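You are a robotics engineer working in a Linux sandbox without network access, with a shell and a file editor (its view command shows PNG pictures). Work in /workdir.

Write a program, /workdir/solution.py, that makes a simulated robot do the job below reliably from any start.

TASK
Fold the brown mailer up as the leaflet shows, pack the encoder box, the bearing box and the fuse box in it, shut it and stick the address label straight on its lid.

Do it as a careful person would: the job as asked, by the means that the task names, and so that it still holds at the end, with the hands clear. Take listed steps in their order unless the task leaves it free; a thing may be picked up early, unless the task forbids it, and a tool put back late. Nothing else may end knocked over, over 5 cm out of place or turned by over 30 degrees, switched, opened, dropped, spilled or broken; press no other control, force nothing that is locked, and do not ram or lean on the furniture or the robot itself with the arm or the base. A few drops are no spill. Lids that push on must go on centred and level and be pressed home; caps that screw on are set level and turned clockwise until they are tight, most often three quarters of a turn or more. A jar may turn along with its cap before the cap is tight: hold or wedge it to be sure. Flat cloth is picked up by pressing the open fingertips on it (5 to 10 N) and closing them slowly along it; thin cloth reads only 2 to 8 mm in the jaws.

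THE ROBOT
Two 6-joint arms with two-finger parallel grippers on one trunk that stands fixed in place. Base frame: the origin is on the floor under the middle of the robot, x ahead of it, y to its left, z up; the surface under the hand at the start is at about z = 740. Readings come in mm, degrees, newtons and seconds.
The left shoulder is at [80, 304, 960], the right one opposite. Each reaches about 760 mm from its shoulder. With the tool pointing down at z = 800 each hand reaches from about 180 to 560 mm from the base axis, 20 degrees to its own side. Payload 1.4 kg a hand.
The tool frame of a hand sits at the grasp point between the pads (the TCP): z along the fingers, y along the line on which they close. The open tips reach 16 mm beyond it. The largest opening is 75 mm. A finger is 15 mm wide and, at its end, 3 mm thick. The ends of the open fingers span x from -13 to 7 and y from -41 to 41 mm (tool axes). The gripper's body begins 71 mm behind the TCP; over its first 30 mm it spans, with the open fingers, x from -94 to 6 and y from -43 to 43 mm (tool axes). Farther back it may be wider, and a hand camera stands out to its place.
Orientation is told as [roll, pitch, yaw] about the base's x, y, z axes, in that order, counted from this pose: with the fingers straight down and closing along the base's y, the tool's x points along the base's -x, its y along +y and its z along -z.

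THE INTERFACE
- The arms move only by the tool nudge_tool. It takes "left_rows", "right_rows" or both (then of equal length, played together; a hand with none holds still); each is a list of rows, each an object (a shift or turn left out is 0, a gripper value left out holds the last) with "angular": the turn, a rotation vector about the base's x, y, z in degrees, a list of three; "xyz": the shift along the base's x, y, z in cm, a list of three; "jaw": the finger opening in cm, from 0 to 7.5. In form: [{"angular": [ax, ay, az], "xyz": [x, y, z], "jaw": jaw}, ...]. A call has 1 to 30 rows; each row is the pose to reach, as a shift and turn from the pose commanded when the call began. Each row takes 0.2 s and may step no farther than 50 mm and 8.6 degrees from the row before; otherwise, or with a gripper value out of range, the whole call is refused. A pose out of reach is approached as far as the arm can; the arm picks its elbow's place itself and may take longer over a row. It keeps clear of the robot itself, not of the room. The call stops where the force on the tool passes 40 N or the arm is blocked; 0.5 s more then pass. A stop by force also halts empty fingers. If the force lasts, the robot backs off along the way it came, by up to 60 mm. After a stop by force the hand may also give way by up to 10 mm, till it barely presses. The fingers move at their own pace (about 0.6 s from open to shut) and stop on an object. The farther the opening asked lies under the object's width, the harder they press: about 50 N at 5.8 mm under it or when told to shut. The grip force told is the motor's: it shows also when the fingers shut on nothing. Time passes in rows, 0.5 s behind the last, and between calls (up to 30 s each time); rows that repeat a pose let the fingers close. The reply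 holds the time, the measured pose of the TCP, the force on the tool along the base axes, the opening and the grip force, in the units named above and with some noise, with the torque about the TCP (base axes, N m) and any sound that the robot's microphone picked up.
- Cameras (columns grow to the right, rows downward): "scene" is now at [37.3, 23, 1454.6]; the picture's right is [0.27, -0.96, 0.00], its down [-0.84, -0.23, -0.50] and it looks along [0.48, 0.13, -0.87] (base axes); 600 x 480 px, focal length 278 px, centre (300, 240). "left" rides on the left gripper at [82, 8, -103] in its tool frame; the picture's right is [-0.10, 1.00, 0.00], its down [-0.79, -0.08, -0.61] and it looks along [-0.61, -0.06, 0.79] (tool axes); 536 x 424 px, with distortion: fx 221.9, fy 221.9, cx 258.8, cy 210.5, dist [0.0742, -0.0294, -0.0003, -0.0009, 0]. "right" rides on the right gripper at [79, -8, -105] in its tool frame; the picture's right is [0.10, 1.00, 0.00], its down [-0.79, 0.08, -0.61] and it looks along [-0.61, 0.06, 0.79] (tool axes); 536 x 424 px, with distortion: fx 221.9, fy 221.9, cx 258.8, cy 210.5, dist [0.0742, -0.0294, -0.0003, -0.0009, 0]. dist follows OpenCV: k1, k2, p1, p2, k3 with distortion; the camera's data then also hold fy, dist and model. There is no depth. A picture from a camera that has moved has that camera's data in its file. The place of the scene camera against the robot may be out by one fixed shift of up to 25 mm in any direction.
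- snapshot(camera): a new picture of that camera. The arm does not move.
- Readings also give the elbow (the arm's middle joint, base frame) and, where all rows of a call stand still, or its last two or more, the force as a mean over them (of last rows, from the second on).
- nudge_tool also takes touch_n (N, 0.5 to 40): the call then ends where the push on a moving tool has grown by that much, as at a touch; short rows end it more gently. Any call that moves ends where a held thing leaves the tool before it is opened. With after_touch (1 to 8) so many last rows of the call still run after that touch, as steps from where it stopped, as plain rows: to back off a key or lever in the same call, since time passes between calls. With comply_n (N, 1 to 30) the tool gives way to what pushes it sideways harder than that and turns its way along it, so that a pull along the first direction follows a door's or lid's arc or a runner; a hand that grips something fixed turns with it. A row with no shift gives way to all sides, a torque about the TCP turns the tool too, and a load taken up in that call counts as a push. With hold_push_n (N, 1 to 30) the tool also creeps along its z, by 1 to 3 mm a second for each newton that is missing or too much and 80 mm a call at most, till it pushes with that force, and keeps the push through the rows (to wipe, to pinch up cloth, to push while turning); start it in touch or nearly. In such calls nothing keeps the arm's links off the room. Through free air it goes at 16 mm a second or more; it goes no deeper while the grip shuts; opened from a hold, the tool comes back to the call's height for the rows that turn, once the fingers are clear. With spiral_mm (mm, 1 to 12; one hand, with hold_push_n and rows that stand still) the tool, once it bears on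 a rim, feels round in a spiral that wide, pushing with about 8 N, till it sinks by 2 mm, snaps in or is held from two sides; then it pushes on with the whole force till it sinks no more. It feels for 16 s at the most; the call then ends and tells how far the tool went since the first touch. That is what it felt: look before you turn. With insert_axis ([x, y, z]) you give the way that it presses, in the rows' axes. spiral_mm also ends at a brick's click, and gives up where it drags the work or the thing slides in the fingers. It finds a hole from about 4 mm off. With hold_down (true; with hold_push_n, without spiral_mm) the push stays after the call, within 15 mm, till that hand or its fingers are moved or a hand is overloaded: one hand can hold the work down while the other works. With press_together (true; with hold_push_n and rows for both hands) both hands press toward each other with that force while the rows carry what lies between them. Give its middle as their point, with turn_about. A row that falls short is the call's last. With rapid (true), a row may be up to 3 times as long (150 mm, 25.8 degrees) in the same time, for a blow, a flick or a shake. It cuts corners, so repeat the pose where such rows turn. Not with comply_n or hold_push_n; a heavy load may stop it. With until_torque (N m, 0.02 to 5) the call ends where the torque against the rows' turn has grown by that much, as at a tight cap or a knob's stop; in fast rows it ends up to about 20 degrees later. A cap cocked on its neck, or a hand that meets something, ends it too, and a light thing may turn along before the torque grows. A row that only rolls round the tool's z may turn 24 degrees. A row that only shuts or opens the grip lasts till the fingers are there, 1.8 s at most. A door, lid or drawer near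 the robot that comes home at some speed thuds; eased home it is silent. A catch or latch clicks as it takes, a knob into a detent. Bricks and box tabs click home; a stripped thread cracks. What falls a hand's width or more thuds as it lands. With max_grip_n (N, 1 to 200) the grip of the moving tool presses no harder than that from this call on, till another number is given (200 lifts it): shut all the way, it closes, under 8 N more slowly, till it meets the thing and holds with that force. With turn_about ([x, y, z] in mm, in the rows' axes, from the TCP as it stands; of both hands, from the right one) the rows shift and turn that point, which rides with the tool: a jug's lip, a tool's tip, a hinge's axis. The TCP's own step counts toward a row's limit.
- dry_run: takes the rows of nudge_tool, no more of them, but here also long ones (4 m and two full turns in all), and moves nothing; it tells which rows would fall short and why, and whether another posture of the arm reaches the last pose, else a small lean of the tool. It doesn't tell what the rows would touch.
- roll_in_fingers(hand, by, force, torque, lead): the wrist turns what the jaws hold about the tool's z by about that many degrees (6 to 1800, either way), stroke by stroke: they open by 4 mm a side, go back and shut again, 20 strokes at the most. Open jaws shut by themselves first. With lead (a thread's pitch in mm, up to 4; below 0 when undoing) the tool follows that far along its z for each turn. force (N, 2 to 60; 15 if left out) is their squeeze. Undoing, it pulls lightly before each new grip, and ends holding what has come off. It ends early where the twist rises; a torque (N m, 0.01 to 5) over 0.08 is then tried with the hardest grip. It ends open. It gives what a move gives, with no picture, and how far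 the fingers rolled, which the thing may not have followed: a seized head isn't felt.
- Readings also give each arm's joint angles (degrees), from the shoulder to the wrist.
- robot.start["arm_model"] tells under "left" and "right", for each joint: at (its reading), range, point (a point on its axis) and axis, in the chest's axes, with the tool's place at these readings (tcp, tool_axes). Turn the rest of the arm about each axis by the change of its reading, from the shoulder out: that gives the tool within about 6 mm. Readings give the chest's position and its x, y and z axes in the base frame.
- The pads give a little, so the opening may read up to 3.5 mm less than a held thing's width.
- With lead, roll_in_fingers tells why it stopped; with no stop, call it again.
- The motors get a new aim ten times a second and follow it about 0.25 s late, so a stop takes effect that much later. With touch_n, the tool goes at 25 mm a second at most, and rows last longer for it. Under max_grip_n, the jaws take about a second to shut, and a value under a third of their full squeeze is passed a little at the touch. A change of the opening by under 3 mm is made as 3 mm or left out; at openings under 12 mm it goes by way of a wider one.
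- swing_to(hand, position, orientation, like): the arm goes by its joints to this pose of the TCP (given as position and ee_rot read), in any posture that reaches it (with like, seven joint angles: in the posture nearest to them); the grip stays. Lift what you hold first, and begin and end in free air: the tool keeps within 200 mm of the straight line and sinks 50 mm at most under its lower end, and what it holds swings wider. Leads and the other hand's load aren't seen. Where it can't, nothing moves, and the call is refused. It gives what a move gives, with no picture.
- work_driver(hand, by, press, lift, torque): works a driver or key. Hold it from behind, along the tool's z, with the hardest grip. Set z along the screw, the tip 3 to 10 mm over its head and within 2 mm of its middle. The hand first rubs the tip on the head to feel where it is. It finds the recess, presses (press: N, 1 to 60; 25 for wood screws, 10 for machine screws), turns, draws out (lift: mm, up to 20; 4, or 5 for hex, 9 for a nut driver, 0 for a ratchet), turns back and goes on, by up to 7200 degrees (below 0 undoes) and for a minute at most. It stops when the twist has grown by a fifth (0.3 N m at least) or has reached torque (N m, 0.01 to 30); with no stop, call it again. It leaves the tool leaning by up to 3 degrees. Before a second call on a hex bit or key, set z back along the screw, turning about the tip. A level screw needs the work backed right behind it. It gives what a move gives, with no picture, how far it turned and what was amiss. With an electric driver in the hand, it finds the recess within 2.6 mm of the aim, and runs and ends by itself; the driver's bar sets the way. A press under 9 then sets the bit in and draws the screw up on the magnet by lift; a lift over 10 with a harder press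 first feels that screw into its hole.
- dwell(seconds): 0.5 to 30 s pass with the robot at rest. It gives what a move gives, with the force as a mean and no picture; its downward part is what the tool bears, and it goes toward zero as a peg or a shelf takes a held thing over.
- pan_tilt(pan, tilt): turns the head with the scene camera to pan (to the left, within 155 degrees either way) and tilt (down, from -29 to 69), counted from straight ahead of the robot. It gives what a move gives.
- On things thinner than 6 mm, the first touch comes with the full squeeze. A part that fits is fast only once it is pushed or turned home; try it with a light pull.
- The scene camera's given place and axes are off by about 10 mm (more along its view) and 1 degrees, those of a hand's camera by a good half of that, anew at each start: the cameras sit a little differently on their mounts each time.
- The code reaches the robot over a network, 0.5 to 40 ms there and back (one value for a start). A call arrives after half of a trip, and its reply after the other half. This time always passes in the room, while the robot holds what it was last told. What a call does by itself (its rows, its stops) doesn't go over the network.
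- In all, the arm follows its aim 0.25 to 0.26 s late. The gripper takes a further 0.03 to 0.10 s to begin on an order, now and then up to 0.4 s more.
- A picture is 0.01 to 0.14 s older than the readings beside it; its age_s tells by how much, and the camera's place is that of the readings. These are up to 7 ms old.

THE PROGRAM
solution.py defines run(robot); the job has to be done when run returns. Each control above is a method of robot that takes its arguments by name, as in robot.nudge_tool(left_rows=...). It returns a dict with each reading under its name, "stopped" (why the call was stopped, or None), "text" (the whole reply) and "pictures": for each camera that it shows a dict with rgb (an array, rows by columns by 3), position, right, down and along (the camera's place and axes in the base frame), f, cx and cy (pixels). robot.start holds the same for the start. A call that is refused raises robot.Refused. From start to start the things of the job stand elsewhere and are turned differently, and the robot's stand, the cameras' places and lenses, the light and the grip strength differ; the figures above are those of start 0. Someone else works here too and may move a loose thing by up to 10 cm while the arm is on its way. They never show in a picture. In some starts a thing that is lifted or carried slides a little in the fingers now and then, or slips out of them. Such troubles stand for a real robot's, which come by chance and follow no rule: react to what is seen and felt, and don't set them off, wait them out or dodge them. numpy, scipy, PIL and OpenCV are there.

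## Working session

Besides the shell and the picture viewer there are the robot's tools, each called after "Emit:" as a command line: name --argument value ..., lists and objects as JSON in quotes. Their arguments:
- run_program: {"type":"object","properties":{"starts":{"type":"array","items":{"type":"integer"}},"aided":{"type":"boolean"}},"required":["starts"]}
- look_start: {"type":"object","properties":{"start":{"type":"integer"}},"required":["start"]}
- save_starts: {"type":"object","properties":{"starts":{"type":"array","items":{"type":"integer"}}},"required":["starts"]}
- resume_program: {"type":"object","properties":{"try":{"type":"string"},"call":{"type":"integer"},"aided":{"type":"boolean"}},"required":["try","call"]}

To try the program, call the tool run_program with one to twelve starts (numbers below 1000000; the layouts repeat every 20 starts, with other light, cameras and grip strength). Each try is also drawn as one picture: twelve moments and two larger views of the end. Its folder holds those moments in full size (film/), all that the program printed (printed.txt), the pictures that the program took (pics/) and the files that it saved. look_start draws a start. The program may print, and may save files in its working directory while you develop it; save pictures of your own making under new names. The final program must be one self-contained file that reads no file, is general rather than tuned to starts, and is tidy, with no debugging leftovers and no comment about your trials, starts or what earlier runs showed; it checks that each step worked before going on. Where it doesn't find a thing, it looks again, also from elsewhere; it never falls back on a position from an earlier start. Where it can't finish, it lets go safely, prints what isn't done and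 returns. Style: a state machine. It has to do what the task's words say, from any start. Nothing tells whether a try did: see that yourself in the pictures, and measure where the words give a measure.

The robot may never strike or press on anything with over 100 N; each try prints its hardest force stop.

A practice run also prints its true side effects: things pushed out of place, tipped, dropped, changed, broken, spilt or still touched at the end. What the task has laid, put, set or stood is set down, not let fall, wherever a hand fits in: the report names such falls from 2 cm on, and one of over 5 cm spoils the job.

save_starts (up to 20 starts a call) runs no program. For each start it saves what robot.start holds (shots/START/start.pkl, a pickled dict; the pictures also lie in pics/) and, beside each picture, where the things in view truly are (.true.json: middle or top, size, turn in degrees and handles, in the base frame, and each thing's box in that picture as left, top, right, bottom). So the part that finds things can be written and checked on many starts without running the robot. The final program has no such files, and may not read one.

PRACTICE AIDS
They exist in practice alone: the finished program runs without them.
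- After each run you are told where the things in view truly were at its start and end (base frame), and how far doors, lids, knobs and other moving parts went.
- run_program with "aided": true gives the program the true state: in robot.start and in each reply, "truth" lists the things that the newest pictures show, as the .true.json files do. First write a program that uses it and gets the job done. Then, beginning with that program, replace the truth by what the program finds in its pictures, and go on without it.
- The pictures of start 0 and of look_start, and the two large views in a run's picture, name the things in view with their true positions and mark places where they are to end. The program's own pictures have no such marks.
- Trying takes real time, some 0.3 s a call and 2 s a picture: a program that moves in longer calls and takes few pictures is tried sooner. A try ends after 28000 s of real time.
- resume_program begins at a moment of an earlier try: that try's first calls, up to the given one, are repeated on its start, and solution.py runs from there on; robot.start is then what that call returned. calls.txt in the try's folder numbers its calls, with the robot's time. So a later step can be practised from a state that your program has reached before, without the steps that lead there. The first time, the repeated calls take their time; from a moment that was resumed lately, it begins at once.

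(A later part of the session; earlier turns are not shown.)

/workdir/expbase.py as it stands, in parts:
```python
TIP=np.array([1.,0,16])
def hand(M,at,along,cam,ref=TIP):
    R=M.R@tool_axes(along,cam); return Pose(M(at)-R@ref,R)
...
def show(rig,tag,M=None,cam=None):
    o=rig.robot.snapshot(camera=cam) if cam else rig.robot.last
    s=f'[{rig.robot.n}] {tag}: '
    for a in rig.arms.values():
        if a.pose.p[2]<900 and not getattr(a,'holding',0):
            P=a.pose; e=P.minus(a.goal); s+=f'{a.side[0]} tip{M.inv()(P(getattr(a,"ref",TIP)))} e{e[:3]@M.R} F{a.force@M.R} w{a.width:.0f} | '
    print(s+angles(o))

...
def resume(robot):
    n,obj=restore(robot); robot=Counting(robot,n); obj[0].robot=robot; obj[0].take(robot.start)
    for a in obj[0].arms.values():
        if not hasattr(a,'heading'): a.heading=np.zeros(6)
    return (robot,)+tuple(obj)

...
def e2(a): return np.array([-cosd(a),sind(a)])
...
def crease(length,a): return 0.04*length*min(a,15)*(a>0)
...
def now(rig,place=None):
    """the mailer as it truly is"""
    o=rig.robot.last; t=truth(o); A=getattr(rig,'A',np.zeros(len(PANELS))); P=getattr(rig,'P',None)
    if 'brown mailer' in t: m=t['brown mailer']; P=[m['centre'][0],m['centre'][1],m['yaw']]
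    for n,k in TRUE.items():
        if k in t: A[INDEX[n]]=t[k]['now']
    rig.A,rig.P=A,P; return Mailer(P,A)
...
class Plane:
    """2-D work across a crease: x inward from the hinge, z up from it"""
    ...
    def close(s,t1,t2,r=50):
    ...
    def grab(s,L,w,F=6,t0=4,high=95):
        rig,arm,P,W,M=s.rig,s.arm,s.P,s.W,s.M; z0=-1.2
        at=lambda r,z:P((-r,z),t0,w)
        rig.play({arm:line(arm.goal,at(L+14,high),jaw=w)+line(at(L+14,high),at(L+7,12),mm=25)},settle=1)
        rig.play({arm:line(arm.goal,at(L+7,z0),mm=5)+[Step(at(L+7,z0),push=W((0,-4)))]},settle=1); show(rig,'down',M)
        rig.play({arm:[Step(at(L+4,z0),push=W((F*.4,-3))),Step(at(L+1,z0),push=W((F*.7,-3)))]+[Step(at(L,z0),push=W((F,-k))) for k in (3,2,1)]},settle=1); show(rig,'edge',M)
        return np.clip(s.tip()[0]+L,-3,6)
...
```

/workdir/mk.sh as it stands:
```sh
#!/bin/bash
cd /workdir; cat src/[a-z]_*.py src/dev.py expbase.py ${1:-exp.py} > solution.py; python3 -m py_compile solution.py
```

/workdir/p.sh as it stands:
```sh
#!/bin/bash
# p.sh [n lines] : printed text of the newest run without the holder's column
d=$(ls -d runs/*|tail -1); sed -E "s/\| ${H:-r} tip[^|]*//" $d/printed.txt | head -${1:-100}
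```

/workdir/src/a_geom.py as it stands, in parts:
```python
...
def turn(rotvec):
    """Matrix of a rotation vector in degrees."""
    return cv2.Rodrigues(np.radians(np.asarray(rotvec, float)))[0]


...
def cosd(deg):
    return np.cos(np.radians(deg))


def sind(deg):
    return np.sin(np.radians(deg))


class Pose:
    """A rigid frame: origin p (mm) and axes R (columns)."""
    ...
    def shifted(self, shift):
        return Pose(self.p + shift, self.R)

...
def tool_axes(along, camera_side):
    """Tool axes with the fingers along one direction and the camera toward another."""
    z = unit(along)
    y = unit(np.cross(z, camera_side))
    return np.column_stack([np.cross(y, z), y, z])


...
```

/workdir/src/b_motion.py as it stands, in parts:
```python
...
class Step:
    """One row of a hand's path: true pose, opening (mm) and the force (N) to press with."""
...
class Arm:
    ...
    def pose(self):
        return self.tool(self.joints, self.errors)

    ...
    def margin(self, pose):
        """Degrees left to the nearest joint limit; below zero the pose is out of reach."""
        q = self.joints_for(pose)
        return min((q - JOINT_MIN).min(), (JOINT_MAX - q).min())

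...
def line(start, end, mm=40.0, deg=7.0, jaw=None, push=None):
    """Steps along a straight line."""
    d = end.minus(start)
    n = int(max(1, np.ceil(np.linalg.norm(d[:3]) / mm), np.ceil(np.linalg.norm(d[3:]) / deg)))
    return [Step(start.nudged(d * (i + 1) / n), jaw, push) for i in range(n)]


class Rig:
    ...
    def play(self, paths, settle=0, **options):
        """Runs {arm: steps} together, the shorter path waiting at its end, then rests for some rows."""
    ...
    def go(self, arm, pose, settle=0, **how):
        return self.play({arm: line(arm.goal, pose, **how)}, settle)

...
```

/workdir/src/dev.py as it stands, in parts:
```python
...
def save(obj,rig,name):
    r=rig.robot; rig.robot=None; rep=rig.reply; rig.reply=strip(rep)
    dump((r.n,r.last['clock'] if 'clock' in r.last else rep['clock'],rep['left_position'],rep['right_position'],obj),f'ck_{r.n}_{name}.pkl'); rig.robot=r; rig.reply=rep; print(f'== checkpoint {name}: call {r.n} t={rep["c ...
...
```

Emit:
resume_program --try "030_start4" --call 44 --aided true

```text
start 4: the program ran to its end; ended at 96 s after 13 calls; force stops 0; side effects: parcel is still touched; parcel front is still touched; picture: runs/035_start4/film.png
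truly, at the start (base frame, mm): brown mailer middle [381.0, 39.0, 741.0], turned -94.0 degrees; encoder box middle [578.0, 373.0, 748.0], turned 28.0 degrees; brown mailer inside top [385.0, 39.0, 743.0], turned -94.0 degrees; bearing box middle [576.0, 457.0, 748.0], turned 180.0 degrees; fuse box middle [517.0, 258.0, 748.0], turned -120.0 degrees; address label middle [377.0, -287.0, 815.0], turned -67.0 degrees; label feeder middle [420.0, -268.0, 777.0], turned -67.0 degrees; brown mailer right inner wall middle [368.0, -165.0, 741.0], turned to -0.0 degrees (shut 90.0, open 0.0); brown mailer right wall top middle [371.0, -126.0, 741.0], turned to -0.0 degrees (shut 90.0, open 0.0); brown mailer right outer wall middle [373.0, -86.0, 741.0], turned to -0.0 degrees (shut 90.0, open 0.0); brown mailer right front ear middle [293.0, -61.0, 741.0], turned to -0.0 degrees (shut 90.0, open 0.0); brown mailer right back ear middle [456.0, -71.0, 741.0], turned to 0.0 degrees (shut 90.0, open 0.0); brown mailer left inner wall middle [394.0, 242.0, 741.0], turned to -0.0 degrees (shut 90.0, open 0.0); brown mailer right lid wing middle [537.0, -74.0, 741.0], turned to 0.0 degrees (shut 90.0, open 0.0)
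truly, at the end (base frame, mm): brown mailer middle [380.0, 38.0, 741.0], turned -93.0 degrees; encoder box middle [578.0, 373.0, 748.0], turned 28.0 degrees; brown mailer inside top [384.0, 37.0, 743.0], turned -93.0 degrees; bearing box middle [576.0, 457.0, 748.0], turned 180.0 degrees; fuse box middle [517.0, 258.0, 748.0], turned -120.0 degrees; address label middle [377.0, -287.0, 815.0], turned -67.0 degrees; brown mailer right outer wall middle [373.0, -87.0, 742.0], turned to 0.3 degrees (shut 90.0, open 0.0); brown mailer right front ear middle [293.0, -63.0, 742.0], turned to 0.5 degrees (shut 90.0, open 0.0); brown mailer right wall top middle [371.0, -127.0, 742.0], turned to -0.0 degrees (shut 90.0, open 0.0); brown mailer right back ear middle [455.0, -72.0, 742.0], turned to 0.5 degrees (shut 90.0, open 0.0); brown mailer front wall middle [297.0, 42.0, 741.0], turned to 0.0 degrees (shut 90.0, open 0.0); brown mailer back wall middle [463.0, 33.0, 742.0], turned to 0.0 degrees (shut 90.0, open 0.0); brown mailer right inner wall middle [369.0, -166.0, 742.0], turned to -0.0 degrees (shut 90.0, open 0.0); brown mailer left front ear middle [303.0, 135.0, 760.0], turned to 67.1 degrees (shut 90.0, open 0.0); brown mailer left outer wall middle [386.0, 163.0, 742.0], turned to 1.0 degrees (shut 90.0, open 0.0); brown mailer left wall top middle [388.0, 202.0, 743.0], turned to -1.0 degrees (shut 90.0, open 0.0)
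truly, parts that move: brown mailer right inner wall turns from 90 (shut) to 0 (open) degrees: -0 at the start, -0 to -0 on the way, -0 at the end; brown mailer right wall top turns from 90 (shut) to 0 (open) degrees: -0 at the start, -0 to -0 on the way, -0 at the end; brown mailer right outer wall turns from 90 (shut) to 0 (open) degrees: -0 at the start, -0 to 0.3 on the way, 0.3 at the end; brown mailer right front ear turns from 90 (shut) to 0 (open) degrees: -0 at the start, -0 to 0.5 on the way, 0.5 at the end; brown mailer right back ear turns from 90 (shut) to 0 (open) degrees: 0 at the start, 0 to 0.5 on the way, 0.5 at the end; brown mailer left inner wall turns from 90 (shut) to 0 (open) degrees: -0 at the start, -1 to 7.7 on the way, -1 at the end; brown mailer right lid wing turns from 90 (shut) to 0 (open) degrees: 0 at the start, 0 to 0.4 on the way, 0.4 at the end; brown mailer left front ear turns from 90 (shut) to 0 (open) degrees: 67.2 at the start, 67.1 to 67.2 on the way, 67.1 at the end
restored /workdir/runs/030_start4/ck_44_ear.pkl 0.2
[47] down: l tip[-243.7  -22.2   -3.3] e[ 2.6 -0.1 -0.4] F[ 0.5 -0.4  6. ] w45 | M[380, 38, 741] -93 t0 Lfe=67
[48] edge: l tip[-239.2  -22.6   -4. ] e[ 0.4 -0.5 -1.4] F[-4.9  2.6 -0.6] w45 | M[380, 38, 741] -93 t0 Lfe=67
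[49] curl[ 3. 18.  0.  4.  4.]: l tip[-234.7  -23.6   27.5] e[-0.3 -1.5 -1.5] F[-3.8 -0.5 -2.6] w45 | M[380, 38, 741] -93 t0 Lo=4 Lt=8 Li=8 Lfe=67
[50] curl[12.  30.   0.   4.   2.5]: l tip[-212.8  -23.7   62. ] e[ 5.3 -1.5 -2.6] F[-0.2 -1.6 -2.9] w45 | M[380, 38, 741] -93 t0 Lo=1 Lt=-1 Li=-1 Lfe=67
[51] curl[20.  45.   0.   4.   1.5]: l tip[-185.3  -24.2   91.2] e[ 5.4 -2.  -2.1] F[-0.6 -0.1 -2.4] w45 | M[380, 38, 741] -93 t0 Lo=1 Lt=-1 Li=-1 Lfe=67
[52] curl[18. 65.  0.  6.  1.]: l tip[-164.9  -20.7   97.5] e[ 3.3  1.2 -0.5] F[-0.9 -3.2 -1.5] w45 | M[380, 38, 741] -93 t0 Lo=1 Lt=-1 Li=-1 Lfe=67
[53] curl[ 8. 85.  3.  8.  1.]: l tip[-154.6  -19.8   81.3] e[ 3.2  2.1 -2.2] F[-1.5  1.1  1.8] w45 | M[380, 38, 741] -93 t0 Lo=1 Lt=-1 Li=-1 Lfe=67
[54] curl[  0.  110.   14.   14.    0.5]: l tip[-138.2  -20.9   58.1] e[ 2.3  1.  -0.9] F[1.1 0.3 1.4] w45 | M[380, 38, 741] -93 t0 Lo=1 Lt=-1 Li=-1 Lfe=67
[55] curl[  0. 140.  18.  18.   0.]: l tip[-115.9  -20.6   36.8] e[ 0.2  1.5 -1.2] F[-1.  -0.3  1.7] w45 | M[380, 38, 741] -93 t0 Lo=1 Lt=-1 Li=-1 Lfe=67
[56] curl[  0. 166.  18.  18.   0.]: l tip[-101.9  -20.5   13.7] e[ 1.3  1.5 -0.4] F[-1.4 -0.2  1.7] w45 | M[380, 38, 741] -93 t0 Lo=1 Lt=-1 Li=-1 Lfe=67
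[57] free: l tip[-131.3  -25.2  114.8] e[ 0.6 -0.5  0.5] F[ 0.6 -0.6 -1.5] w45 | M[380, 38, 741] -93 t0 Lo=1 Lt=-1 Li=-1 Lfe=67
== checkpoint inner: call 57 t=95.8
```

```bash
cd /workdir && cat > exp.py <<'E'
def run(robot):
    robot,rig,M=resume(robot); L,R=rig.left,rig.right; R.holding=1; m=now(rig)
    def P(z,b,v,u=-85): 
        L.ref=TIP; return hand(m.pose,[u,v,z],[0,-sind(b),-cosd(b)],-Y)
    rig.play({L:[Step(L.goal,jaw=17)]},settle=2)
    rig.go(L,P(32,20,-28),mm=10,deg=4,settle=1); show(rig,'tilted',M)
    rig.go(L,P(12,20,-28),mm=4,settle=1); show(rig,'down',M)
    rig.play({L:[Step(P(14,20,-28),push=-Z*n,jaw=13) for n in (8,16,24)]},settle=2); show(rig,'push',M)
    for w in (17,21,25,29):
        rig.play({L:[Step(P(12,20,-28),push=-Z*24,jaw=w)]},settle=1); show(rig,f'w{w}',M)
    for w in (22,16,12):
        rig.play({L:[Step(P(10,20,-28),push=-Z*16,jaw=w)]},settle=1); show(rig,f'w{w}',M)
    rig.play({L:[Step(L.goal,jaw=0,push=-Z*10)]},settle=6,max_grip_n=20); show(rig,f'pinch {L.squeeze}',M)
    rig.play({L:[Step(L.pose)]*2+[Step(L.pose,jaw=30)]*2},settle=1,max_grip_n=200); show(rig,'open',M)
    rig.go(L,L.goal.shifted(Z*120),mm=20,settle=1); show(rig,'free',M,'left')
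    save((rig,M),rig,'palm')
E
./mk.sh
```

```text
(no output)
```

Emit:
resume_program --try "033_start4" --call 87 --aided true

```text
start 4: the program ran to its end; ended at 174 s after 15 calls; force stops 0; side effects: none; picture: runs/036_start4/film.png
truly, at the start (base frame, mm): brown mailer middle [381.0, 39.0, 741.0], turned -94.0 degrees; encoder box middle [578.0, 373.0, 748.0], turned 28.0 degrees; brown mailer inside top [385.0, 39.0, 743.0], turned -94.0 degrees; bearing box middle [576.0, 457.0, 748.0], turned 180.0 degrees; fuse box middle [517.0, 258.0, 748.0], turned -120.0 degrees; address label middle [377.0, -287.0, 815.0], turned -67.0 degrees; label feeder middle [420.0, -268.0, 777.0], turned -67.0 degrees; brown mailer right inner wall middle [368.0, -165.0, 741.0], turned to -0.0 degrees (shut 90.0, open 0.0); brown mailer right wall top middle [371.0, -126.0, 741.0], turned to -0.0 degrees (shut 90.0, open 0.0); brown mailer right outer wall middle [373.0, -86.0, 741.0], turned to -0.0 degrees (shut 90.0, open 0.0); brown mailer right front ear middle [293.0, -61.0, 741.0], turned to -0.0 degrees (shut 90.0, open 0.0); brown mailer right back ear middle [456.0, -71.0, 741.0], turned to 0.0 degrees (shut 90.0, open 0.0); brown mailer left inner wall middle [394.0, 242.0, 741.0], turned to -0.0 degrees (shut 90.0, open 0.0); brown mailer right lid wing middle [537.0, -74.0, 741.0], turned to 0.0 degrees (shut 90.0, open 0.0)
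truly, at the end (base frame, mm): brown mailer middle [379.0, 36.0, 742.0], turned -94.0 degrees; encoder box middle [578.0, 373.0, 748.0], turned 28.0 degrees; brown mailer inside top [383.0, 35.0, 743.0], turned -94.0 degrees; bearing box middle [576.0, 457.0, 748.0], turned 180.0 degrees; fuse box middle [517.0, 258.0, 748.0], turned -120.0 degrees; address label middle [377.0, -287.0, 815.0], turned -67.0 degrees; brown mailer right outer wall middle [371.0, -89.0, 742.0], turned to 0.2 degrees (shut 90.0, open 0.0); brown mailer left inner wall middle [386.0, 146.0, 818.0], turned to 93.9 degrees (shut 90.0, open 0.0); brown mailer right front ear middle [293.0, -65.0, 752.0], turned to 0.9 degrees (shut 90.0, open 0.0); brown mailer right wall top middle [369.0, -129.0, 742.0], turned to 0.0 degrees (shut 90.0, open 0.0); brown mailer right back ear middle [454.0, -75.0, 742.0], turned to 0.9 degrees (shut 90.0, open 0.0); brown mailer left wall top middle [388.0, 175.0, 798.0], turned to 9.4 degrees (shut 90.0, open 0.0); brown mailer front wall middle [298.0, 41.0, 753.0], turned to 17.8 degrees (shut 90.0, open 0.0); brown mailer left outer wall middle [386.0, 149.0, 768.0], turned to 47.2 degrees (shut 90.0, open 0.0); brown mailer back wall middle [462.0, 30.0, 742.0], turned to -0.1 degrees (shut 90.0, open 0.0); brown mailer right inner wall middle [366.0, -168.0, 742.0], turned to -0.0 degrees (shut 90.0, open 0.0)
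truly, parts that move: brown mailer right inner wall turns from 90 (shut) to 0 (open) degrees: -0 at the start, -0 to -0 on the way, -0 at the end; brown mailer right wall top turns from 90 (shut) to 0 (open) degrees: -0 at the start, -0 to -0 on the way, 0 at the end; brown mailer right outer wall turns from 90 (shut) to 0 (open) degrees: -0 at the start, -0 to 0.3 on the way, 0.2 at the end; brown mailer right front ear turns from 90 (shut) to 0 (open) degrees: -0 at the start, -0 to 0.9 on the way, 0.9 at the end; brown mailer right back ear turns from 90 (shut) to 0 (open) degrees: 0 at the start, 0 to 0.9 on the way, 0.9 at the end; brown mailer left inner wall turns from 90 (shut) to 0 (open) degrees: -0 at the start, -0 to 154.4 on the way, 93.9 at the end; brown mailer right lid wing turns from 90 (shut) to 0 (open) degrees: 0 at the start, 0 to 0 on the way, 0 at the end; brown mailer front wall turns from 90 (shut) to 0 (open) degrees: 18.6 at the start, 17.8 to 18.6 on the way, 17.8 at the end
restored /workdir/runs/033_start4/ck_87_v.pkl 0.2
[89] tilted: l tip[-81.9 -18.1  28.4] e[-1.2 11.  -3.3] F[-1.4 -5.9 -0.3] w17 | M[379, 35, 742] -94 t0 F=18 Lo=85 Lt=14 Li=154 Lfe=85
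[90] down: l tip[-82.5 -26.   17.1] e[-1.7  3.6  5.2] F[0.2 2.5 5.4] w17 | M[379, 35, 741] -94 t0 F=18 Lo=84 Lt=18 Li=154 Lfe=83
[91] push: l tip[-80.7 -25.5  18. ] e[0.4 3.9 4.1] F[-1.9 -8.4 29. ] w13 | M[379, 35, 741] -94 t0 F=18 Lo=87 Lt=20 Li=154 Lfe=87
[92] w17: l tip[-82.8 -20.9  15.5] e[-1.5  8.2  3.7] F[-0.9 -6.3 27.3] w17 | M[379, 35, 741] -94 t0 F=18 Lo=85 Lt=20 Li=154 Lfe=84
[93] w21: l tip[-86.1 -20.   14.4] e[-4.7  9.1  2.7] F[-0.8 -3.7 27. ] w22 | M[379, 35, 741] -94 t0 F=18 Lo=81 Lt=20 Li=154 Lfe=81
[94] w25: l tip[-87.1 -18.6  13.6] e[-5.7 10.4  1.9] F[-0.7 -4.  28.3] w24 | M[379, 35, 741] -94 t0 F=18 Lo=79 Lt=20 Li=154 Lfe=79
[95] w29: l tip[-89.9 -18.4  11.6] e[-8.4 10.5 -0.1] F[-3.4 -1.5 25.6] w30 | M[379, 35, 741] -94 t0 F=18 Lo=75 Lt=23 Li=151 Lfe=75
call cut short: stopped in row 2 (left hand): the held thing left the tool; the commanded pose is now the measured one []
[96] w22: l tip[-84.2 -18.3  10.3] e[0. 0. 0.] F[0.9 0.5 3.1] w20 | M[379, 35, 741] -94 t0 F=18 Lo=82 Lt=20 Li=154 Lfe=82
[97] w16: l tip[-80.2 -17.9  13.8] e[ 0.9 11.   4.2] F[ 0.1  2.3 21.1] w14 | M[379, 36, 741] -94 t0 F=18 Lo=87 Lt=20 Li=154 Lfe=86
[98] w12: l tip[-80.8 -17.2  13.4] e[ 0.3 11.6  3.8] F[ 3.2  3.1 22.4] w13 | M[379, 36, 741] -94 t0 F=18 Lo=87 Lt=20 Li=154 Lfe=87
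[99] pinch 20.5: l tip[-80.9 -16.6  12.7] e[ 0.2 12.2  3. ] F[-0.3 -2.5 16.2] w12 | M[379, 36, 742] -94 t0 F=18 Lo=88 Lt=20 Li=154 Lfe=87
[100] open: l tip[-81.  -17.9  11.4] e[-0.1 -1.2 -1.3] F[ 0.5  3.5 -1.2] w30 | M[379, 36, 742] -94 t0 F=18 Lo=80 Lt=15 Li=152 Lfe=80
[102] free: l tip[-71.3   7.9 121.9] e[  8.9  22.9 -10.3] F[-0.4 -0.8 -1.5] w30 | M[379, 36, 742] -94 t0 F=18 Lo=47 Lt=9 Li=94 Rfe=1 Rbe=1
== checkpoint palm: call 102 t=173.8
```

```bash
cd /workdir && cat >> expbase.py <<'E'
    def crack(s,L,length,top,w=45,F=6):
        rig,arm,P,W,M=s.rig,s.arm,s.P,s.W,s.M; n=lambda a:e2(a+90)
        L=L-s.grab(L,w)
        arc=lambda a:Step(P(e2(a)*L-n(a)*1.2,4,w),push=W(-e2(a)*F+n(a)*crease(length,a)/L))
        rig.play({arm:[arc(a) for a in np.linspace(4,top,int(top/4))]},settle=1); show(rig,f'lift{top}',M)
        a=top*.6
        rig.play({arm:[Step(P(e2(a)*L-n(a)*1.2,4,w),push=W(-e2(a)*F/3)),Step(P(e2(a*.7)*(L+10),4,w)),Step(P(e2(a*.7)*(L+25),4,w))]},settle=1); show(rig,'off',M)
    def sweep(s,keys,approach=True):
        """closed fingers: (angle, radius, tilt) of the tip behind a flap"""
        rig,arm,P,W,M=s.rig,s.arm,s.P,s.W,s.M; n=lambda a:e2(a+90)
        st=lambda a,r,t:Step(P(np.maximum(e2(a)*r-n(a)*4.5,[-999,2.5]),t,0),jaw=0)
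        keys=np.array(keys,float); S=st(*keys[0]).pose
        if approach: rig.play({arm:line(arm.goal,S.shifted(Z*25),jaw=0)+line(S.shifted(Z*25),S,mm=10)},settle=1); show(rig,'behind',M)
        for k0,k1 in zip(keys,keys[1:]):
            rig.play({arm:[st(*(k0+(k1-k0)*x)) for x in np.arange(1,6)/5]},settle=1); show(rig,f'sweep{k1}',M)
def hold(rig,arm,M,u,v,lean,back=0,N=20,jaw=0,high=100):
    """presses with the closed tips; lean: top toward the arm's own side; back: top toward the robot"""
    R=M.R@turn(Y*lean*arm.link.sign)@turn(X*back)@tool_axes(-Z,-Y); H=Pose(M([u,v,0])-R@TIP,R)
    if getattr(arm,'holding',0): rig.play({arm:[Step(arm.pose)]+line(arm.pose,arm.pose.shifted(Z*high))})
    print('hold margin',round(arm.margin(H),1)); arm.holding=0; arm.ref=TIP
    rig.play({arm:line(arm.goal,H.shifted(Z*high),jaw=jaw)+line(H.shifted(Z*high),H.shifted(Z*20))+line(H.shifted(Z*20),H.shifted(-Z*4),mm=8)+[Step(H.shifted(-Z*3),push=-Z*N)]},settle=1)
    show(rig,'hold',M); arm.holding=1
E
cat > exp.py <<'E'
def run(robot):
    robot,rig,M=resume(robot); L,R=rig.left,rig.right; R.holding=1
    rig.go(L,L.goal.shifted(M.R@[-170,0,40]))
    m=now(rig); hold(rig,R,m.pose,-106,25,32,high=60)
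    p=Plane(rig,L,now(rig).pose,[-168.1,-24],-X); p.crack(71.4,88,55)
    save((rig,M),rig,'crack')
    a=now(rig)['inner',-1]
    p=Plane(rig,L,now(rig).pose,[-163,-24],-X)
    p.sweep([(5,95,42),(a,62,42),(35,45,42),(52,36,42),(80,44,42),(112,58,42)])
    rig.go(L,L.goal.shifted(M.R@[-60,0,0]),mm=20,settle=1); show(rig,'free',M)
    save((rig,M),rig,'top')
    hold(rig,R,now(rig).pose,55,-20,10,high=60)
    p.sweep([(35,60,42),(80,55,35),(120,55,30),(166,58,25)])
    rig.go(L,L.goal.shifted(M.R@[-30,0,100]),mm=20,settle=1); show(rig,'free',M)
    save((rig,M),rig,'inner')
    if now(rig)['top',-1]<20: return
    m=now(rig); p=Plane(rig,L,m.pose,[-88.2,0],-X); p.crack(74.5+7*cosd(m['top',-1]),93,60,w=75)
    rig.go(L,L.goal.shifted(M.R@[-30,0,-10]),mm=12); rig.go(L,L.goal.shifted(M.R@[-20,0,80]),settle=1); show(rig,'free',M)
    save((rig,M),rig,'outer')
    m=now(rig); p=Plane(rig,L,m.pose,[-88.2,0],-X); p.close(m['outer',-1],m['top',-1]+m['inner',-1])
    save((rig,M),rig,'closed')
E
./mk.sh
```

```text
(no output)
```

Emit:
resume_program --try "030_start4" --call 44 --aided true

```text
start 4: the program ran to its end; ended at 118 s after 22 calls; force stops 0; side effects: parcel is still touched; picture: runs/037_start4/film.png
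truly, at the start (base frame, mm): brown mailer middle [381.0, 39.0, 741.0], turned -94.0 degrees; encoder box middle [578.0, 373.0, 748.0], turned 28.0 degrees; brown mailer inside top [385.0, 39.0, 743.0], turned -94.0 degrees; bearing box middle [576.0, 457.0, 748.0], turned 180.0 degrees; fuse box middle [517.0, 258.0, 748.0], turned -120.0 degrees; address label middle [377.0, -287.0, 815.0], turned -67.0 degrees; label feeder middle [420.0, -268.0, 777.0], turned -67.0 degrees; brown mailer right inner wall middle [368.0, -165.0, 741.0], turned to -0.0 degrees (shut 90.0, open 0.0); brown mailer right wall top middle [371.0, -126.0, 741.0], turned to -0.0 degrees (shut 90.0, open 0.0); brown mailer right outer wall middle [373.0, -86.0, 741.0], turned to -0.0 degrees (shut 90.0, open 0.0); brown mailer right front ear middle [293.0, -61.0, 741.0], turned to -0.0 degrees (shut 90.0, open 0.0); brown mailer right back ear middle [456.0, -71.0, 741.0], turned to 0.0 degrees (shut 90.0, open 0.0); brown mailer left inner wall middle [394.0, 242.0, 741.0], turned to -0.0 degrees (shut 90.0, open 0.0); brown mailer right lid wing middle [537.0, -74.0, 741.0], turned to 0.0 degrees (shut 90.0, open 0.0)
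truly, at the end (base frame, mm): brown mailer middle [381.0, 35.0, 741.0], turned -92.0 degrees; encoder box middle [578.0, 373.0, 748.0], turned 28.0 degrees; brown mailer inside top [385.0, 34.0, 743.0], turned -92.0 degrees; bearing box middle [576.0, 457.0, 748.0], turned 180.0 degrees; fuse box middle [517.0, 258.0, 748.0], turned -120.0 degrees; address label middle [377.0, -287.0, 815.0], turned -67.0 degrees; brown mailer right outer wall middle [378.0, -90.0, 742.0], turned to 0.1 degrees (shut 90.0, open 0.0); brown mailer right front ear middle [297.0, -68.0, 742.0], turned to 0.5 degrees (shut 90.0, open 0.0); brown mailer front wall middle [299.0, 37.0, 741.0], turned to 0.0 degrees (shut 90.0, open 0.0); brown mailer left inner wall middle [387.0, 207.0, 778.0], turned to 78.0 degrees (shut 90.0, open 0.0); brown mailer right wall top middle [376.0, -130.0, 742.0], turned to -0.0 degrees (shut 90.0, open 0.0); brown mailer right back ear middle [460.0, -73.0, 742.0], turned to 0.4 degrees (shut 90.0, open 0.0); brown mailer back wall middle [465.0, 32.0, 742.0], turned to -0.0 degrees (shut 90.0, open 0.0); brown mailer left wall top middle [386.0, 199.0, 743.0], turned to 4.7 degrees (shut 90.0, open 0.0); brown mailer left outer wall middle [385.0, 160.0, 742.0], turned to 0.7 degrees (shut 90.0, open 0.0); brown mailer left front ear middle [303.0, 130.0, 760.0], turned to 67.0 degrees (shut 90.0, open 0.0)
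truly, parts that move: brown mailer right inner wall turns from 90 (shut) to 0 (open) degrees: -0 at the start, -0 to -0 on the way, -0 at the end; brown mailer right wall top turns from 90 (shut) to 0 (open) degrees: -0 at the start, -0 to -0 on the way, -0 at the end; brown mailer right outer wall turns from 90 (shut) to 0 (open) degrees: -0 at the start, -0 to 0.3 on the way, 0.1 at the end; brown mailer right front ear turns from 90 (shut) to 0 (open) degrees: -0 at the start, -0 to 0.5 on the way, 0.5 at the end; brown mailer right back ear turns from 90 (shut) to 0 (open) degrees: 0 at the start, 0 to 0.5 on the way, 0.4 at the end; brown mailer left inner wall turns from 90 (shut) to 0 (open) degrees: -0 at the start, -0 to 152.8 on the way, 78 at the end; brown mailer right lid wing turns from 90 (shut) to 0 (open) degrees: 0 at the start, 0 to 0.4 on the way, 0.4 at the end; brown mailer left front ear turns from 90 (shut) to 0 (open) degrees: 67.2 at the start, 67 to 67.2 on the way, 67 at the end
45 | r tip[-103.2   22.5   -1.8] e[0. 0. 0.] F[ 3.  -0.9  4.1] w0 | M[380, 38, 741] -93 t0 Lfe=67
[49] down: l tip[-247.7  -25.3   -3.1] e[-1.1 -1.3 -0.5] F[-0.1  0.5  6.7] w45 | M[380, 38, 741] -93 t0 Lfe=67
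[50] edge: l tip[-236.8  -28.5   -3.5] e[ 2.6 -4.3 -0.7] F[-3.8 -1.9  0.2] w45 | M[382, 36, 741] -91 t0 Lfe=67
[51] lift55: l tip[-213.2  -28.7   51.2] e[-4.4 -4.5 -3.3] F[-4.8 -0.2 -0.1] w45 | M[382, 35, 741] -91 t0 Lt=16 Li=32 Lfe=67
[52] off: l tip[-254.3  -26.3   35.5] e[-0.1 -2.3  0.3] F[ 0.3 -0.6 -1.9] w45 | M[382, 35, 741] -91 t0 Li=10 Lfe=67
== checkpoint crack: call 52 t=92.3
[53] behind: l tip[-263.8  -29.4   -1.8] e[-5.4 -5.5 -3.9] F[ 2.7 -3.9  1.9] w0 | M[382, 36, 741] -91 t0 Li=10 Lfe=67
[54] sweep[10. 62. 42.]: l tip[-238.8  -26.7    1.2] e[-13.5  -3.   -3.1] F[-6.1  2.6 -1.9] w0 | M[382, 35, 741] -91 t0 Li=9 Lfe=67
[55] sweep[35. 45. 42.]: l tip[-236.6  -25.7   13.5] e[-32.6  -2.1  -5.9] F[-12.6   1.1   0.8] w0 | M[382, 35, 741] -92 t0 Lt=2 Li=17 Lfe=67
[56] sweep[52. 36. 42.]: l tip[-237.5  -25.4   11.2] e[-46.5  -1.8 -11.1] F[-16.4   0.7   1.7] w0 | M[382, 35, 742] -92 t0 Lt=1 Li=16 Lfe=67
[57] sweep[80. 44. 42.]: l tip[-183.7  -26.4   45.1] e[-8.  -2.6  4.6] F[-3.1  2.6 -1. ] w0 | M[382, 35, 741] -92 t0 Lo=1 Lt=17 Li=56 Lfe=67
[58] sweep[112.  58.  42.]: l tip[-152.2  -24.6   52. ] e[-6.4 -0.9 -1.5] F[-4.2  4.  -1.6] w0 | M[382, 35, 741] -92 t0 Lo=2 Lt=16 Li=93 Lfe=67
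[59] free: l tip[-204.3  -31.4   52.9] e[-3.9 -1.3 -0.8] F[ 3.1 -3.8  0.8] w0 | M[382, 35, 741] -92 t0 Lo=1 Lt=5 Li=49 Lfe=67
== checkpoint top: call 59 t=105.1
hold margin 60.9
[61] hold: l tip[-209.8  -26.4   53.1] e[-4.6 -2.1 -0.6] F[ 1.9 -3.   1.4] w0 | r tip[ 59.1 -33.   -4. ] e[  3.7 -12.3  -1. ] F[-0.2  0.5 26.2] w0 | M[381, 35, 741] -92 t0 Lo=1 Lt=5 Li=49 Lfe=67
[62] behind: l tip[-219.7  -23.9   27.9] e[-4.7 -0.2 -1.2] F[0.6 0.3 2.1] w0 | M[381, 35, 741] -92 t0 Lo=1 Lt=5 Li=45 Lfe=67
[63] sweep[80. 55. 35.]: l tip[-181.1  -25.    51.2] e[-3.8 -1.3 -0.4] F[-2.4  3.9 -2.1] w0 | M[381, 35, 741] -92 t0 Lo=3 Lt=8 Li=68 Lfe=67
[64] sweep[120.  55.  30.]: l tip[-146.   -26.    48.6] e[-6.3 -2.2  0.4] F[-1.4  2.4  0. ] w0 | M[381, 35, 741] -92 t0 Lo=6 Lt=14 Li=102 Lfe=67
[65] sweep[166.  58.  25.]: l tip[-111.7  -24.1   17.4] e[-3.6 -0.4  0.7] F[-2.3 -0.6  1.6] w0 | M[381, 35, 741] -92 t0 Lt=12 Li=153 Lfe=67
[66] free: l tip[-137.5  -31.6  117.3] e[-4.7 -3.5  0.5] F[ 0.7 -1.  -2.3] w0 | M[381, 35, 741] -92 t0 Lo=1 Lt=5 Li=78 Lfe=67
== checkpoint inner: call 66 t=118.4
```

```bash
cd /workdir && ./p.sh 26 | cut -c1-200
```

```text
restored /workdir/runs/030_start4/ck_44_ear.pkl 0.2
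hold margin 55.4
call cut short: stopped in row 23 (right hand): the arm was blocked (hand on something outside); the commanded pose is now the measured one []
[47] hold: l tip[-255.   -76.8  120.3] e[-5.9 -1.7 -0.8] F[ 0.8  0.2 -0.7] w45 | M[380, 38, 741] -93 t0 Lfe=67
[49] down: l tip[-247.7  -25.3   -3.1] e[-1.1 -1.3 -0.5] F[-0.1  0.5  6.7] w45 | M[380, 38, 741] -93 t0 Lfe=67
[50] edge: l tip[-236.8  -28.5   -3.5] e[ 2.6 -4.3 -0.7] F[-3.8 -1.9  0.2] w45 | M[382, 36, 741] -91 t0 Lfe=67
[51] lift55: l tip[-213.2  -28.7   51.2] e[-4.4 -4.5 -3.3] F[-4.8 -0.2 -0.1] w45 | M[382, 35, 741] -91 t0 Lt=16 Li=32 Lfe=67
[52] off: l tip[-254.3  -26.3   35.5] e[-0.1 -2.3  0.3] F[ 0.3 -0.6 -1.9] w45 | M[382, 35, 741] -91 t0 Li=10 Lfe=67
== checkpoint crack: call 52 t=92.3
[53] behind: l tip[-263.8  -29.4   -1.8] e[-5.4 -5.5 -3.9] F[ 2.7 -3.9  1.9] w0 | M[382, 36, 741] -91 t0 Li=10 Lfe=67
[54] sweep[10. 62. 42.]: l tip[-238.8  -26.7    1.2] e[-13.5  -3.   -3.1] F[-6.1  2.6 -1.9] w0 | M[382, 35, 741] -91 t0 Li=9 Lfe=67
[55] sweep[35. 45. 42.]: l tip[-236.6  -25.7   13.5] e[-32.6  -2.1  -5.9] F[-12.6   1.1   0.8] w0 | M[382, 35, 741] -92 t0 Lt=2 Li=17 Lfe=67
[56] sweep[52. 36. 42.]: l tip[-237.5  -25.4   11.2] e[-46.5  -1.8 -11.1] F[-16.4   0.7   1.7] w0 | M[382, 35, 742] -92 t0 Lt=1 Li=16 Lfe=67
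[57] sweep[80. 44. 42.]: l tip[-183.7  -26.4   45.1] e[-8.  -2.6  4.6] F[-3.1  2.6 -1. ] w0 | M[382, 35, 741] -92 t0 Lo=1 Lt=17 Li=56 Lfe=67
[58] sweep[112.  58.  42.]: l tip[-152.2  -24.6   52. ] e[-6.4 -0.9 -1.5] F[-4.2  4.  -1.6] w0 | M[382, 35, 741] -92 t0 Lo=2 Lt=16 Li=93 Lfe=67
[59] free: l tip[-204.3  -31.4   52.9] e[-3.9 -1.3 -0.8] F[ 3.1 -3.8  0.8] w0 | M[382, 35, 741] -92 t0 Lo=1 Lt=5 Li=49 Lfe=67
== checkpoint top: call 59 t=105.1
hold margin 60.9
[61] hold: l tip[-209.8  -26.4   53.1] e[-4.6 -2.1 -0.6] F[ 1.9 -3.   1.4] w0 | M[381, 35, 741] -92 t0 Lo=1 Lt=5 Li=49 Lfe=67
[62] behind: l tip[-219.7  -23.9   27.9] e[-4.7 -0.2 -1.2] F[0.6 0.3 2.1] w0 | M[381, 35, 741] -92 t0 Lo=1 Lt=5 Li=45 Lfe=67
[63] sweep[80. 55. 35.]: l tip[-181.1  -25.    51.2] e[-3.8 -1.3 -0.4] F[-2.4  3.9 -2.1] w0 | M[381, 35, 741] -92 t0 Lo=3 Lt=8 Li=68 Lfe=67
[64] sweep[120.  55.  30.]: l tip[-146.   -26.    48.6] e[-6.3 -2.2  0.4] F[-1.4  2.4  0. ] w0 | M[381, 35, 741] -92 t0 Lo=6 Lt=14 Li=102 Lfe=67
[65] sweep[166.  58.  25.]: l tip[-111.7  -24.1   17.4] e[-3.6 -0.4  0.7] F[-2.3 -0.6  1.6] w0 | M[381, 35, 741] -92 t0 Lt=12 Li=153 Lfe=67
[66] free: l tip[-137.5  -31.6  117.3] e[-4.7 -3.5  0.5] F[ 0.7 -1.  -2.3] w0 | M[381, 35, 741] -92 t0 Lo=1 Lt=5 Li=78 Lfe=67
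== checkpoint inner: call 66 t=118.4
```

```bash
cd /workdir && cat >> expbase.py <<'E'
def curl2(s,keys,d,w=45,F=1.5):
    rig,arm,P,W,M=s.rig,s.arm,s.P,s.W,s.M; n=lambda a:e2(a+90)
    inw=s.grab(151.3,w,F=4,high=25)
    def st(t1,t2,deep,t,F):
        a=t1+t2; k=np.interp(a,[60,95],[0,1])
        c=73*e2(t1)+(78.3-inw-deep*k)*e2(a)-1.5*n(a)+d*(1-k)*np.array([sind(t),-cosd(t)])
        return Step(P(np.maximum(c,[-999,-1.2]),t,w),push=W(-e2(a)*F+n(a)*min(a/25,1)*.7))
    keys=np.array([(0,4,0,4,4)]+keys,float)
    for k0,k1 in zip(keys,keys[1:]):
        rig.play({arm:[st(*(k0+(k1-k0)*x)) for x in np.arange(1,5)/4]},settle=1); show(rig,f'curl{k1}',M)
E
cat > exp.py <<'E'
def run(robot):
    robot,rig,M=resume(robot); L,R=rig.left,rig.right; R.holding=1
    rig.go(L,L.goal.shifted(M.R@[-170,0,40]))
    p=Plane(rig,L,now(rig).pose,[-164,-24],-X); p.crack(75.5,88,40)
    save((rig,M),rig,'crack')
    p=Plane(rig,L,now(rig).pose,[-88.2,-24],-X)
    curl2(p,[(8,22,0,4,2),(20,34,0,4,1.2),(24,50,5,4,1),(20,70,8,6,.7),(6,92,12,10,.5),(0,120,16,16,0),(0,166,18,18,0)],5)
    rig.go(L,L.goal.shifted(M.R@[-30,0,100]),mm=20,settle=1); show(rig,'free',M)
    save((rig,M),rig,'inner')
    if now(rig)['top',-1]<20: return
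    m=now(rig); p=Plane(rig,L,m.pose,[-88.2,0],-X); p.crack(74.5+7*cosd(m['top',-1]),93,60,w=75)
    rig.go(L,L.goal.shifted(M.R@[-30,0,-10]),mm=12); rig.go(L,L.goal.shifted(M.R@[-20,0,80]),settle=1); show(rig,'free',M)
    save((rig,M),rig,'outer')
    m=now(rig); p=Plane(rig,L,m.pose,[-88.2,0],-X); p.close(m['outer',-1],m['top',-1]+m['inner',-1])
    save((rig,M),rig,'closed')
E
./mk.sh
```

```text
(no output)
```

Emit:
resume_program --try "030_start4" --call 44 --aided true

```text
start 4: the program ran to its end; ended at 133 s after 36 calls; force stops 0; side effects: parcel is still touched; parcel front is still touched; parcel left inner is still touched; picture: runs/038_start4/film.png
truly, at the start (base frame, mm): brown mailer middle [381.0, 39.0, 741.0], turned -94.0 degrees; encoder box middle [578.0, 373.0, 748.0], turned 28.0 degrees; brown mailer inside top [385.0, 39.0, 743.0], turned -94.0 degrees; bearing box middle [576.0, 457.0, 748.0], turned 180.0 degrees; fuse box middle [517.0, 258.0, 748.0], turned -120.0 degrees; address label middle [377.0, -287.0, 815.0], turned -67.0 degrees; label feeder middle [420.0, -268.0, 777.0], turned -67.0 degrees; brown mailer right inner wall middle [368.0, -165.0, 741.0], turned to -0.0 degrees (shut 90.0, open 0.0); brown mailer right wall top middle [371.0, -126.0, 741.0], turned to -0.0 degrees (shut 90.0, open 0.0); brown mailer right outer wall middle [373.0, -86.0, 741.0], turned to -0.0 degrees (shut 90.0, open 0.0); brown mailer right front ear middle [293.0, -61.0, 741.0], turned to -0.0 degrees (shut 90.0, open 0.0); brown mailer right back ear middle [456.0, -71.0, 741.0], turned to 0.0 degrees (shut 90.0, open 0.0); brown mailer left inner wall middle [394.0, 242.0, 741.0], turned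 to -0.0 degrees (shut 90.0, open 0.0); brown mailer right lid wing middle [537.0, -74.0, 741.0], turned to 0.0 degrees (shut 90.0, open 0.0)
truly, at the end (base frame, mm): brown mailer middle [379.0, 37.0, 741.0], turned -93.0 degrees; encoder box middle [578.0, 373.0, 748.0], turned 28.0 degrees; brown mailer inside top [383.0, 36.0, 743.0], turned -93.0 degrees; bearing box middle [576.0, 457.0, 748.0], turned 180.0 degrees; fuse box middle [517.0, 258.0, 748.0], turned -120.0 degrees; address label middle [377.0, -287.0, 815.0], turned -67.0 degrees; brown mailer left inner wall middle [384.0, 129.0, 848.0], turned to 22.1 degrees (shut 90.0, open 0.0); brown mailer left wall top middle [385.0, 148.0, 814.0], turned to 27.6 degrees (shut 90.0, open 0.0); brown mailer right outer wall middle [373.0, -88.0, 742.0], turned to 0.3 degrees (shut 90.0, open 0.0); brown mailer left outer wall middle [384.0, 137.0, 776.0], turned to 71.3 degrees (shut 90.0, open 0.0); brown mailer right front ear middle [292.0, -64.0, 742.0], turned to 0.5 degrees (shut 90.0, open 0.0); brown mailer right wall top middle [371.0, -128.0, 742.0], turned to 0.0 degrees (shut 90.0, open 0.0); brown mailer right back ear middle [455.0, -73.0, 742.0], turned to 0.5 degrees (shut 90.0, open 0.0); brown mailer front wall middle [297.0, 41.0, 742.0], turned to 0.0 degrees (shut 90.0, open 0.0); brown mailer left front ear middle [303.0, 134.0, 760.0], turned to 66.9 degrees (shut 90.0, open 0.0); brown mailer back wall middle [462.0, 32.0, 742.0], turned to 0.1 degrees (shut 90.0, open 0.0)
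truly, parts that move: brown mailer right inner wall turns from 90 (shut) to 0 (open) degrees: -0 at the start, -0 to -0 on the way, -0 at the end; brown mailer right wall top turns from 90 (shut) to 0 (open) degrees: -0 at the start, -0 to -0 on the way, 0 at the end; brown mailer right outer wall turns from 90 (shut) to 0 (open) degrees: -0 at the start, -0 to 0.4 on the way, 0.3 at the end; brown mailer right front ear turns from 90 (shut) to 0 (open) degrees: -0 at the start, -0 to 0.5 on the way, 0.5 at the end; brown mailer right back ear turns from 90 (shut) to 0 (open) degrees: 0 at the start, 0 to 0.5 on the way, 0.5 at the end; brown mailer left inner wall turns from 90 (shut) to 0 (open) degrees: -0 at the start, -0 to 55.5 on the way, 22.1 at the end; brown mailer right lid wing turns from 90 (shut) to 0 (open) degrees: 0 at the start, 0 to 0.4 on the way, 0.4 at the end; brown mailer left front ear turns from 90 (shut) to 0 (open) degrees: 67.2 at the start, 66.9 to 67.2 on the way, 66.9 at the end
2 -0.3] F[-0.2  0.6  2.6] w45 | M[379, 37, 741] -93 t0 Lo=1 Lt=141 Li=28 Lfe=67
[61] free: l tip[-134.7  -27.4  115.1] e[-2.3 -0.6  0.6] F[ 0.8 -0.3 -2.5] w45 | M[379, 37, 741] -93 t0 Lo=6 Lt=72 Li=14 Lfe=67
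== checkpoint inner: call 61 t=101.8
[63] down: l tip[-170.     1.5   -1.9] e[1.7 1.4 1.1] F[ 0.2 -0.5  6.3] w75 | M[379, 37, 741] -93 t0 Lt=78 Li=14 Lfe=67
[64] edge: l tip[-163.4    1.1   -2.5] e[1.4 0.8 0.3] F[-6.  -5.8  1.8] w75 | M[379, 37, 741] -93 t0 Lt=86 Li=14 Lfe=67
[65] lift60: l tip[-129.4    0.7   57.4] e[-2.3  0.7 -6.1] F[-4.7 -2.5  0.6] w75 | M[379, 37, 741] -93 t0 Lo=57 Lt=74 Li=14 Lfe=67
[66] off: l tip[-181.2   -1.2   41.7] e[-2.3 -0.9  0.3] F[ 1.7  5.1 -1.7] w75 | M[379, 37, 741] -93 t0 Lo=24 Lt=72 Li=14 Lfe=67
[68] free: l tip[-228.4   -4.   112.7] e[-1.6  0.7  1.4] F[ 1.8 -0.6 -2. ] w75 | M[379, 37, 741] -93 t0 Lo=21 Lt=62 Li=11 Lfe=67
== checkpoint outer: call 68 t=115.1
[69] ready: l tip[-192.8   -1.3   48.8] e[-0.3 -1.  -3.1] F[0.2 0.1 1.7] w60 | M[379, 37, 741] -93 t0 Lo=16 Lt=62 Li=12 Lfe=67
[70] close[21.2 45.  12.  60.   4. ]: l tip[-153.    -0.2   10.3] e[-1.6 -0.3 -1.9] F[-0.4 -0.4  1.8] w60 | M[379, 37, 741] -93 t0 Lo=17 Lt=62 Li=12 Lfe=67
[71] close[31.2 45.  18.  60.   0. ]: l tip[-142.     0.7   20.8] e[-3.2  0.7 -1.6] F[-4.   3.9  0.2] w60 | M[379, 37, 741] -93 t0 Lo=29 Lt=55 Li=11 Lfe=67
[72] close[65. 27. 25. 58.  0.]: l tip[-115.8    0.4   41.8] e[-6.2  0.4 -0.3] F[-2.3 -0.7 -3.6] w56 | M[379, 37, 742] -93 t0 Lo=61 Lt=42 Li=8 Lfe=67
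[73] close[90.  2. 32. 56.  0.]: l tip[-96.2   0.1  48.2] e[-7.3 -0.   8.1] F[-4.2 -5.4  3.9] w57 | M[379, 37, 741] -93 t0 Lo=84 Lt=44 Li=10 Lfe=67
[74] close[90.  1. 45. 36.  0.]: l tip[-113.    -0.1   42. ] e[-22.7  -0.1  13.9] F[-3.  -0.9  9.4] w52 | M[379, 37, 741] -93 t0 Lo=65 Lt=24 Li=56 Lfe=67
[75] close[90.  0. 52. 12.  0.]: l tip[-113.4   -0.1   33.7] e[-22.5  -0.1  13.7] F[-2.9 -0.1  5.2] w52 | M[379, 37, 741] -93 t0 Lo=54 Lt=35 Li=55 Lfe=67
[77] pinch: l tip[-115.8   -0.2   32.6] e[-24.7  -0.2  12.5] F[-7.7  0.8  9.8] w52 | M[379, 37, 741] -93 t0 Lo=52 Lt=40 Li=53 Lfe=67
[78] open: l tip[-116.5    0.1   31.7] e[-25.4   0.1  11.6] F[-7.6 -0.7  8.6] w52 | M[379, 37, 741] -93 t0 Lo=52 Lt=39 Li=54 Lfe=67
call cut short: stopped in row 4 (left hand): the held thing left the tool; the commanded pose is now the measured one []
[80] free: l tip[-94.6   2.3  86.6] e[0. 0. 0.] F[-0.5 -0.4  0. ] w30 | M[379, 37, 741] -93 t0 Lo=71 Lt=28 Li=22 Lfe=67
== checkpoint closed: call 80 t=133.0
```

```bash
cd /workdir && ./p.sh 18 | cut -c1-200
```

```text
restored /workdir/runs/030_start4/ck_44_ear.pkl 0.2
[47] down: l tip[-244.9  -22.5   -3.2] e[ 1.5  1.5 -0.4] F[0.2 1.7 6.3] w45 | M[380, 38, 741] -93 t0 Lfe=67
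[48] edge: l tip[-239.   -23.5   -4. ] e[ 0.5  0.5 -1.3] F[-5.8  2.4 -0.8] w45 | M[380, 38, 741] -93 t0 Lfe=67
[49] lift40: l tip[-222.6  -24.2   43.7] e[-0.3 -0.2 -2.1] F[-4.5 -1.  -1.2] w45 | M[380, 38, 741] -93 t0 Lt=15 Li=25 Lfe=67
[50] off: l tip[-261.2  -25.3   27. ] e[-1.4 -1.1 -0.4] F[ 1.2 -1.  -2.8] w45 | M[380, 38, 741] -93 t0 Lt=1 Li=8 Lfe=67
== checkpoint crack: call 50 t=84.6
[52] down: l tip[-245.9  -22.9   -3.1] e[ 0.6  1.2 -0.4] F[ 0.8 -0.8  7.1] w45 | M[380, 38, 741] -93 t0 Lt=-2 Li=2 Lfe=67
[53] edge: l tip[-238.7  -23.7   -4. ] e[ 0.8  0.2 -1.3] F[-4.   1.8 -0.9] w45 | M[380, 38, 741] -93 t0 Lt=-2 Li=2 Lfe=67
[54] curl[ 8. 22.  0.  4.  2.]: l tip[-228.9  -24.8   40.6] e[-0.9 -0.8 -0.5] F[-2.4 -0.4 -3.1] w45 | M[379, 38, 741] -93 t0 Lo=5 Lt=9 Li=17 Lfe=67
[55] curl[20.  34.   0.   4.   1.2]: l tip[-203.   -24.9   79. ] e[ 0.2 -0.8 -1.3] F[-2.6 -0.3 -2.8] w45 | M[379, 38, 741] -93 t0 Lo=16 Lt=16 Li=26 Lfe=67
[56] curl[24. 50.  5.  4.  1.]: l tip[-178.5  -25.1   94.4] e[-1.5 -1.  -3. ] F[-2.8 -0.5 -2.3] w45 | M[379, 38, 741] -93 t0 Lo=20 Lt=28 Li=30 Lfe=67
[57] curl[20.  70.   8.   6.   0.7]: l tip[-162.4  -24.9   91.8] e[-3.9 -0.8 -1.9] F[-2.3 -3.4  1.1] w45 | M[379, 37, 741] -93 t0 Lo=15 Lt=44 Li=32 Lfe=67
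[58] curl[ 6.  92.  12.  10.   0.5]: l tip[-157.3  -25.2   70.9] e[-3.7 -1.2 -0.7] F[-0.9  0.1  3. ] w45 | M[379, 37, 741] -93 t0 Lo=8 Lt=58 Li=31 Lfe=67
[59] curl[  0. 120.  16.  16.   0.]: l tip[-135.3  -24.2   52.9] e[-3.4 -0.   0.3] F[-0.9  1.   2.7] w45 | M[379, 37, 741] -93 t0 Lo=2 Lt=89 Li=30 Lfe=67
[60] curl[  0. 166.  18.  18.   0.]: l tip[-104.9  -24.2   14.1] e[-1.1 -0.2 -0.3] F[-0.2  0.6  2.6] w45 | M[379, 37, 741] -93 t0 Lo=1 Lt=141 Li=28 Lfe=67
[61] free: l tip[-134.7  -27.4  115.1] e[-2.3 -0.6  0.6] F[ 0.8 -0.3 -2.5] w45 | M[379, 37, 741] -93 t0 Lo=6 Lt=72 Li=14 Lfe=67
== checkpoint inner: call 61 t=101.8
[63] down: l tip[-170.     1.5   -1.9] e[1.7 1.4 1.1] F[ 0.2 -0.5  6.3] w75 | M[379, 37, 741] -93 t0 Lt=78 Li=14 Lfe=67
```

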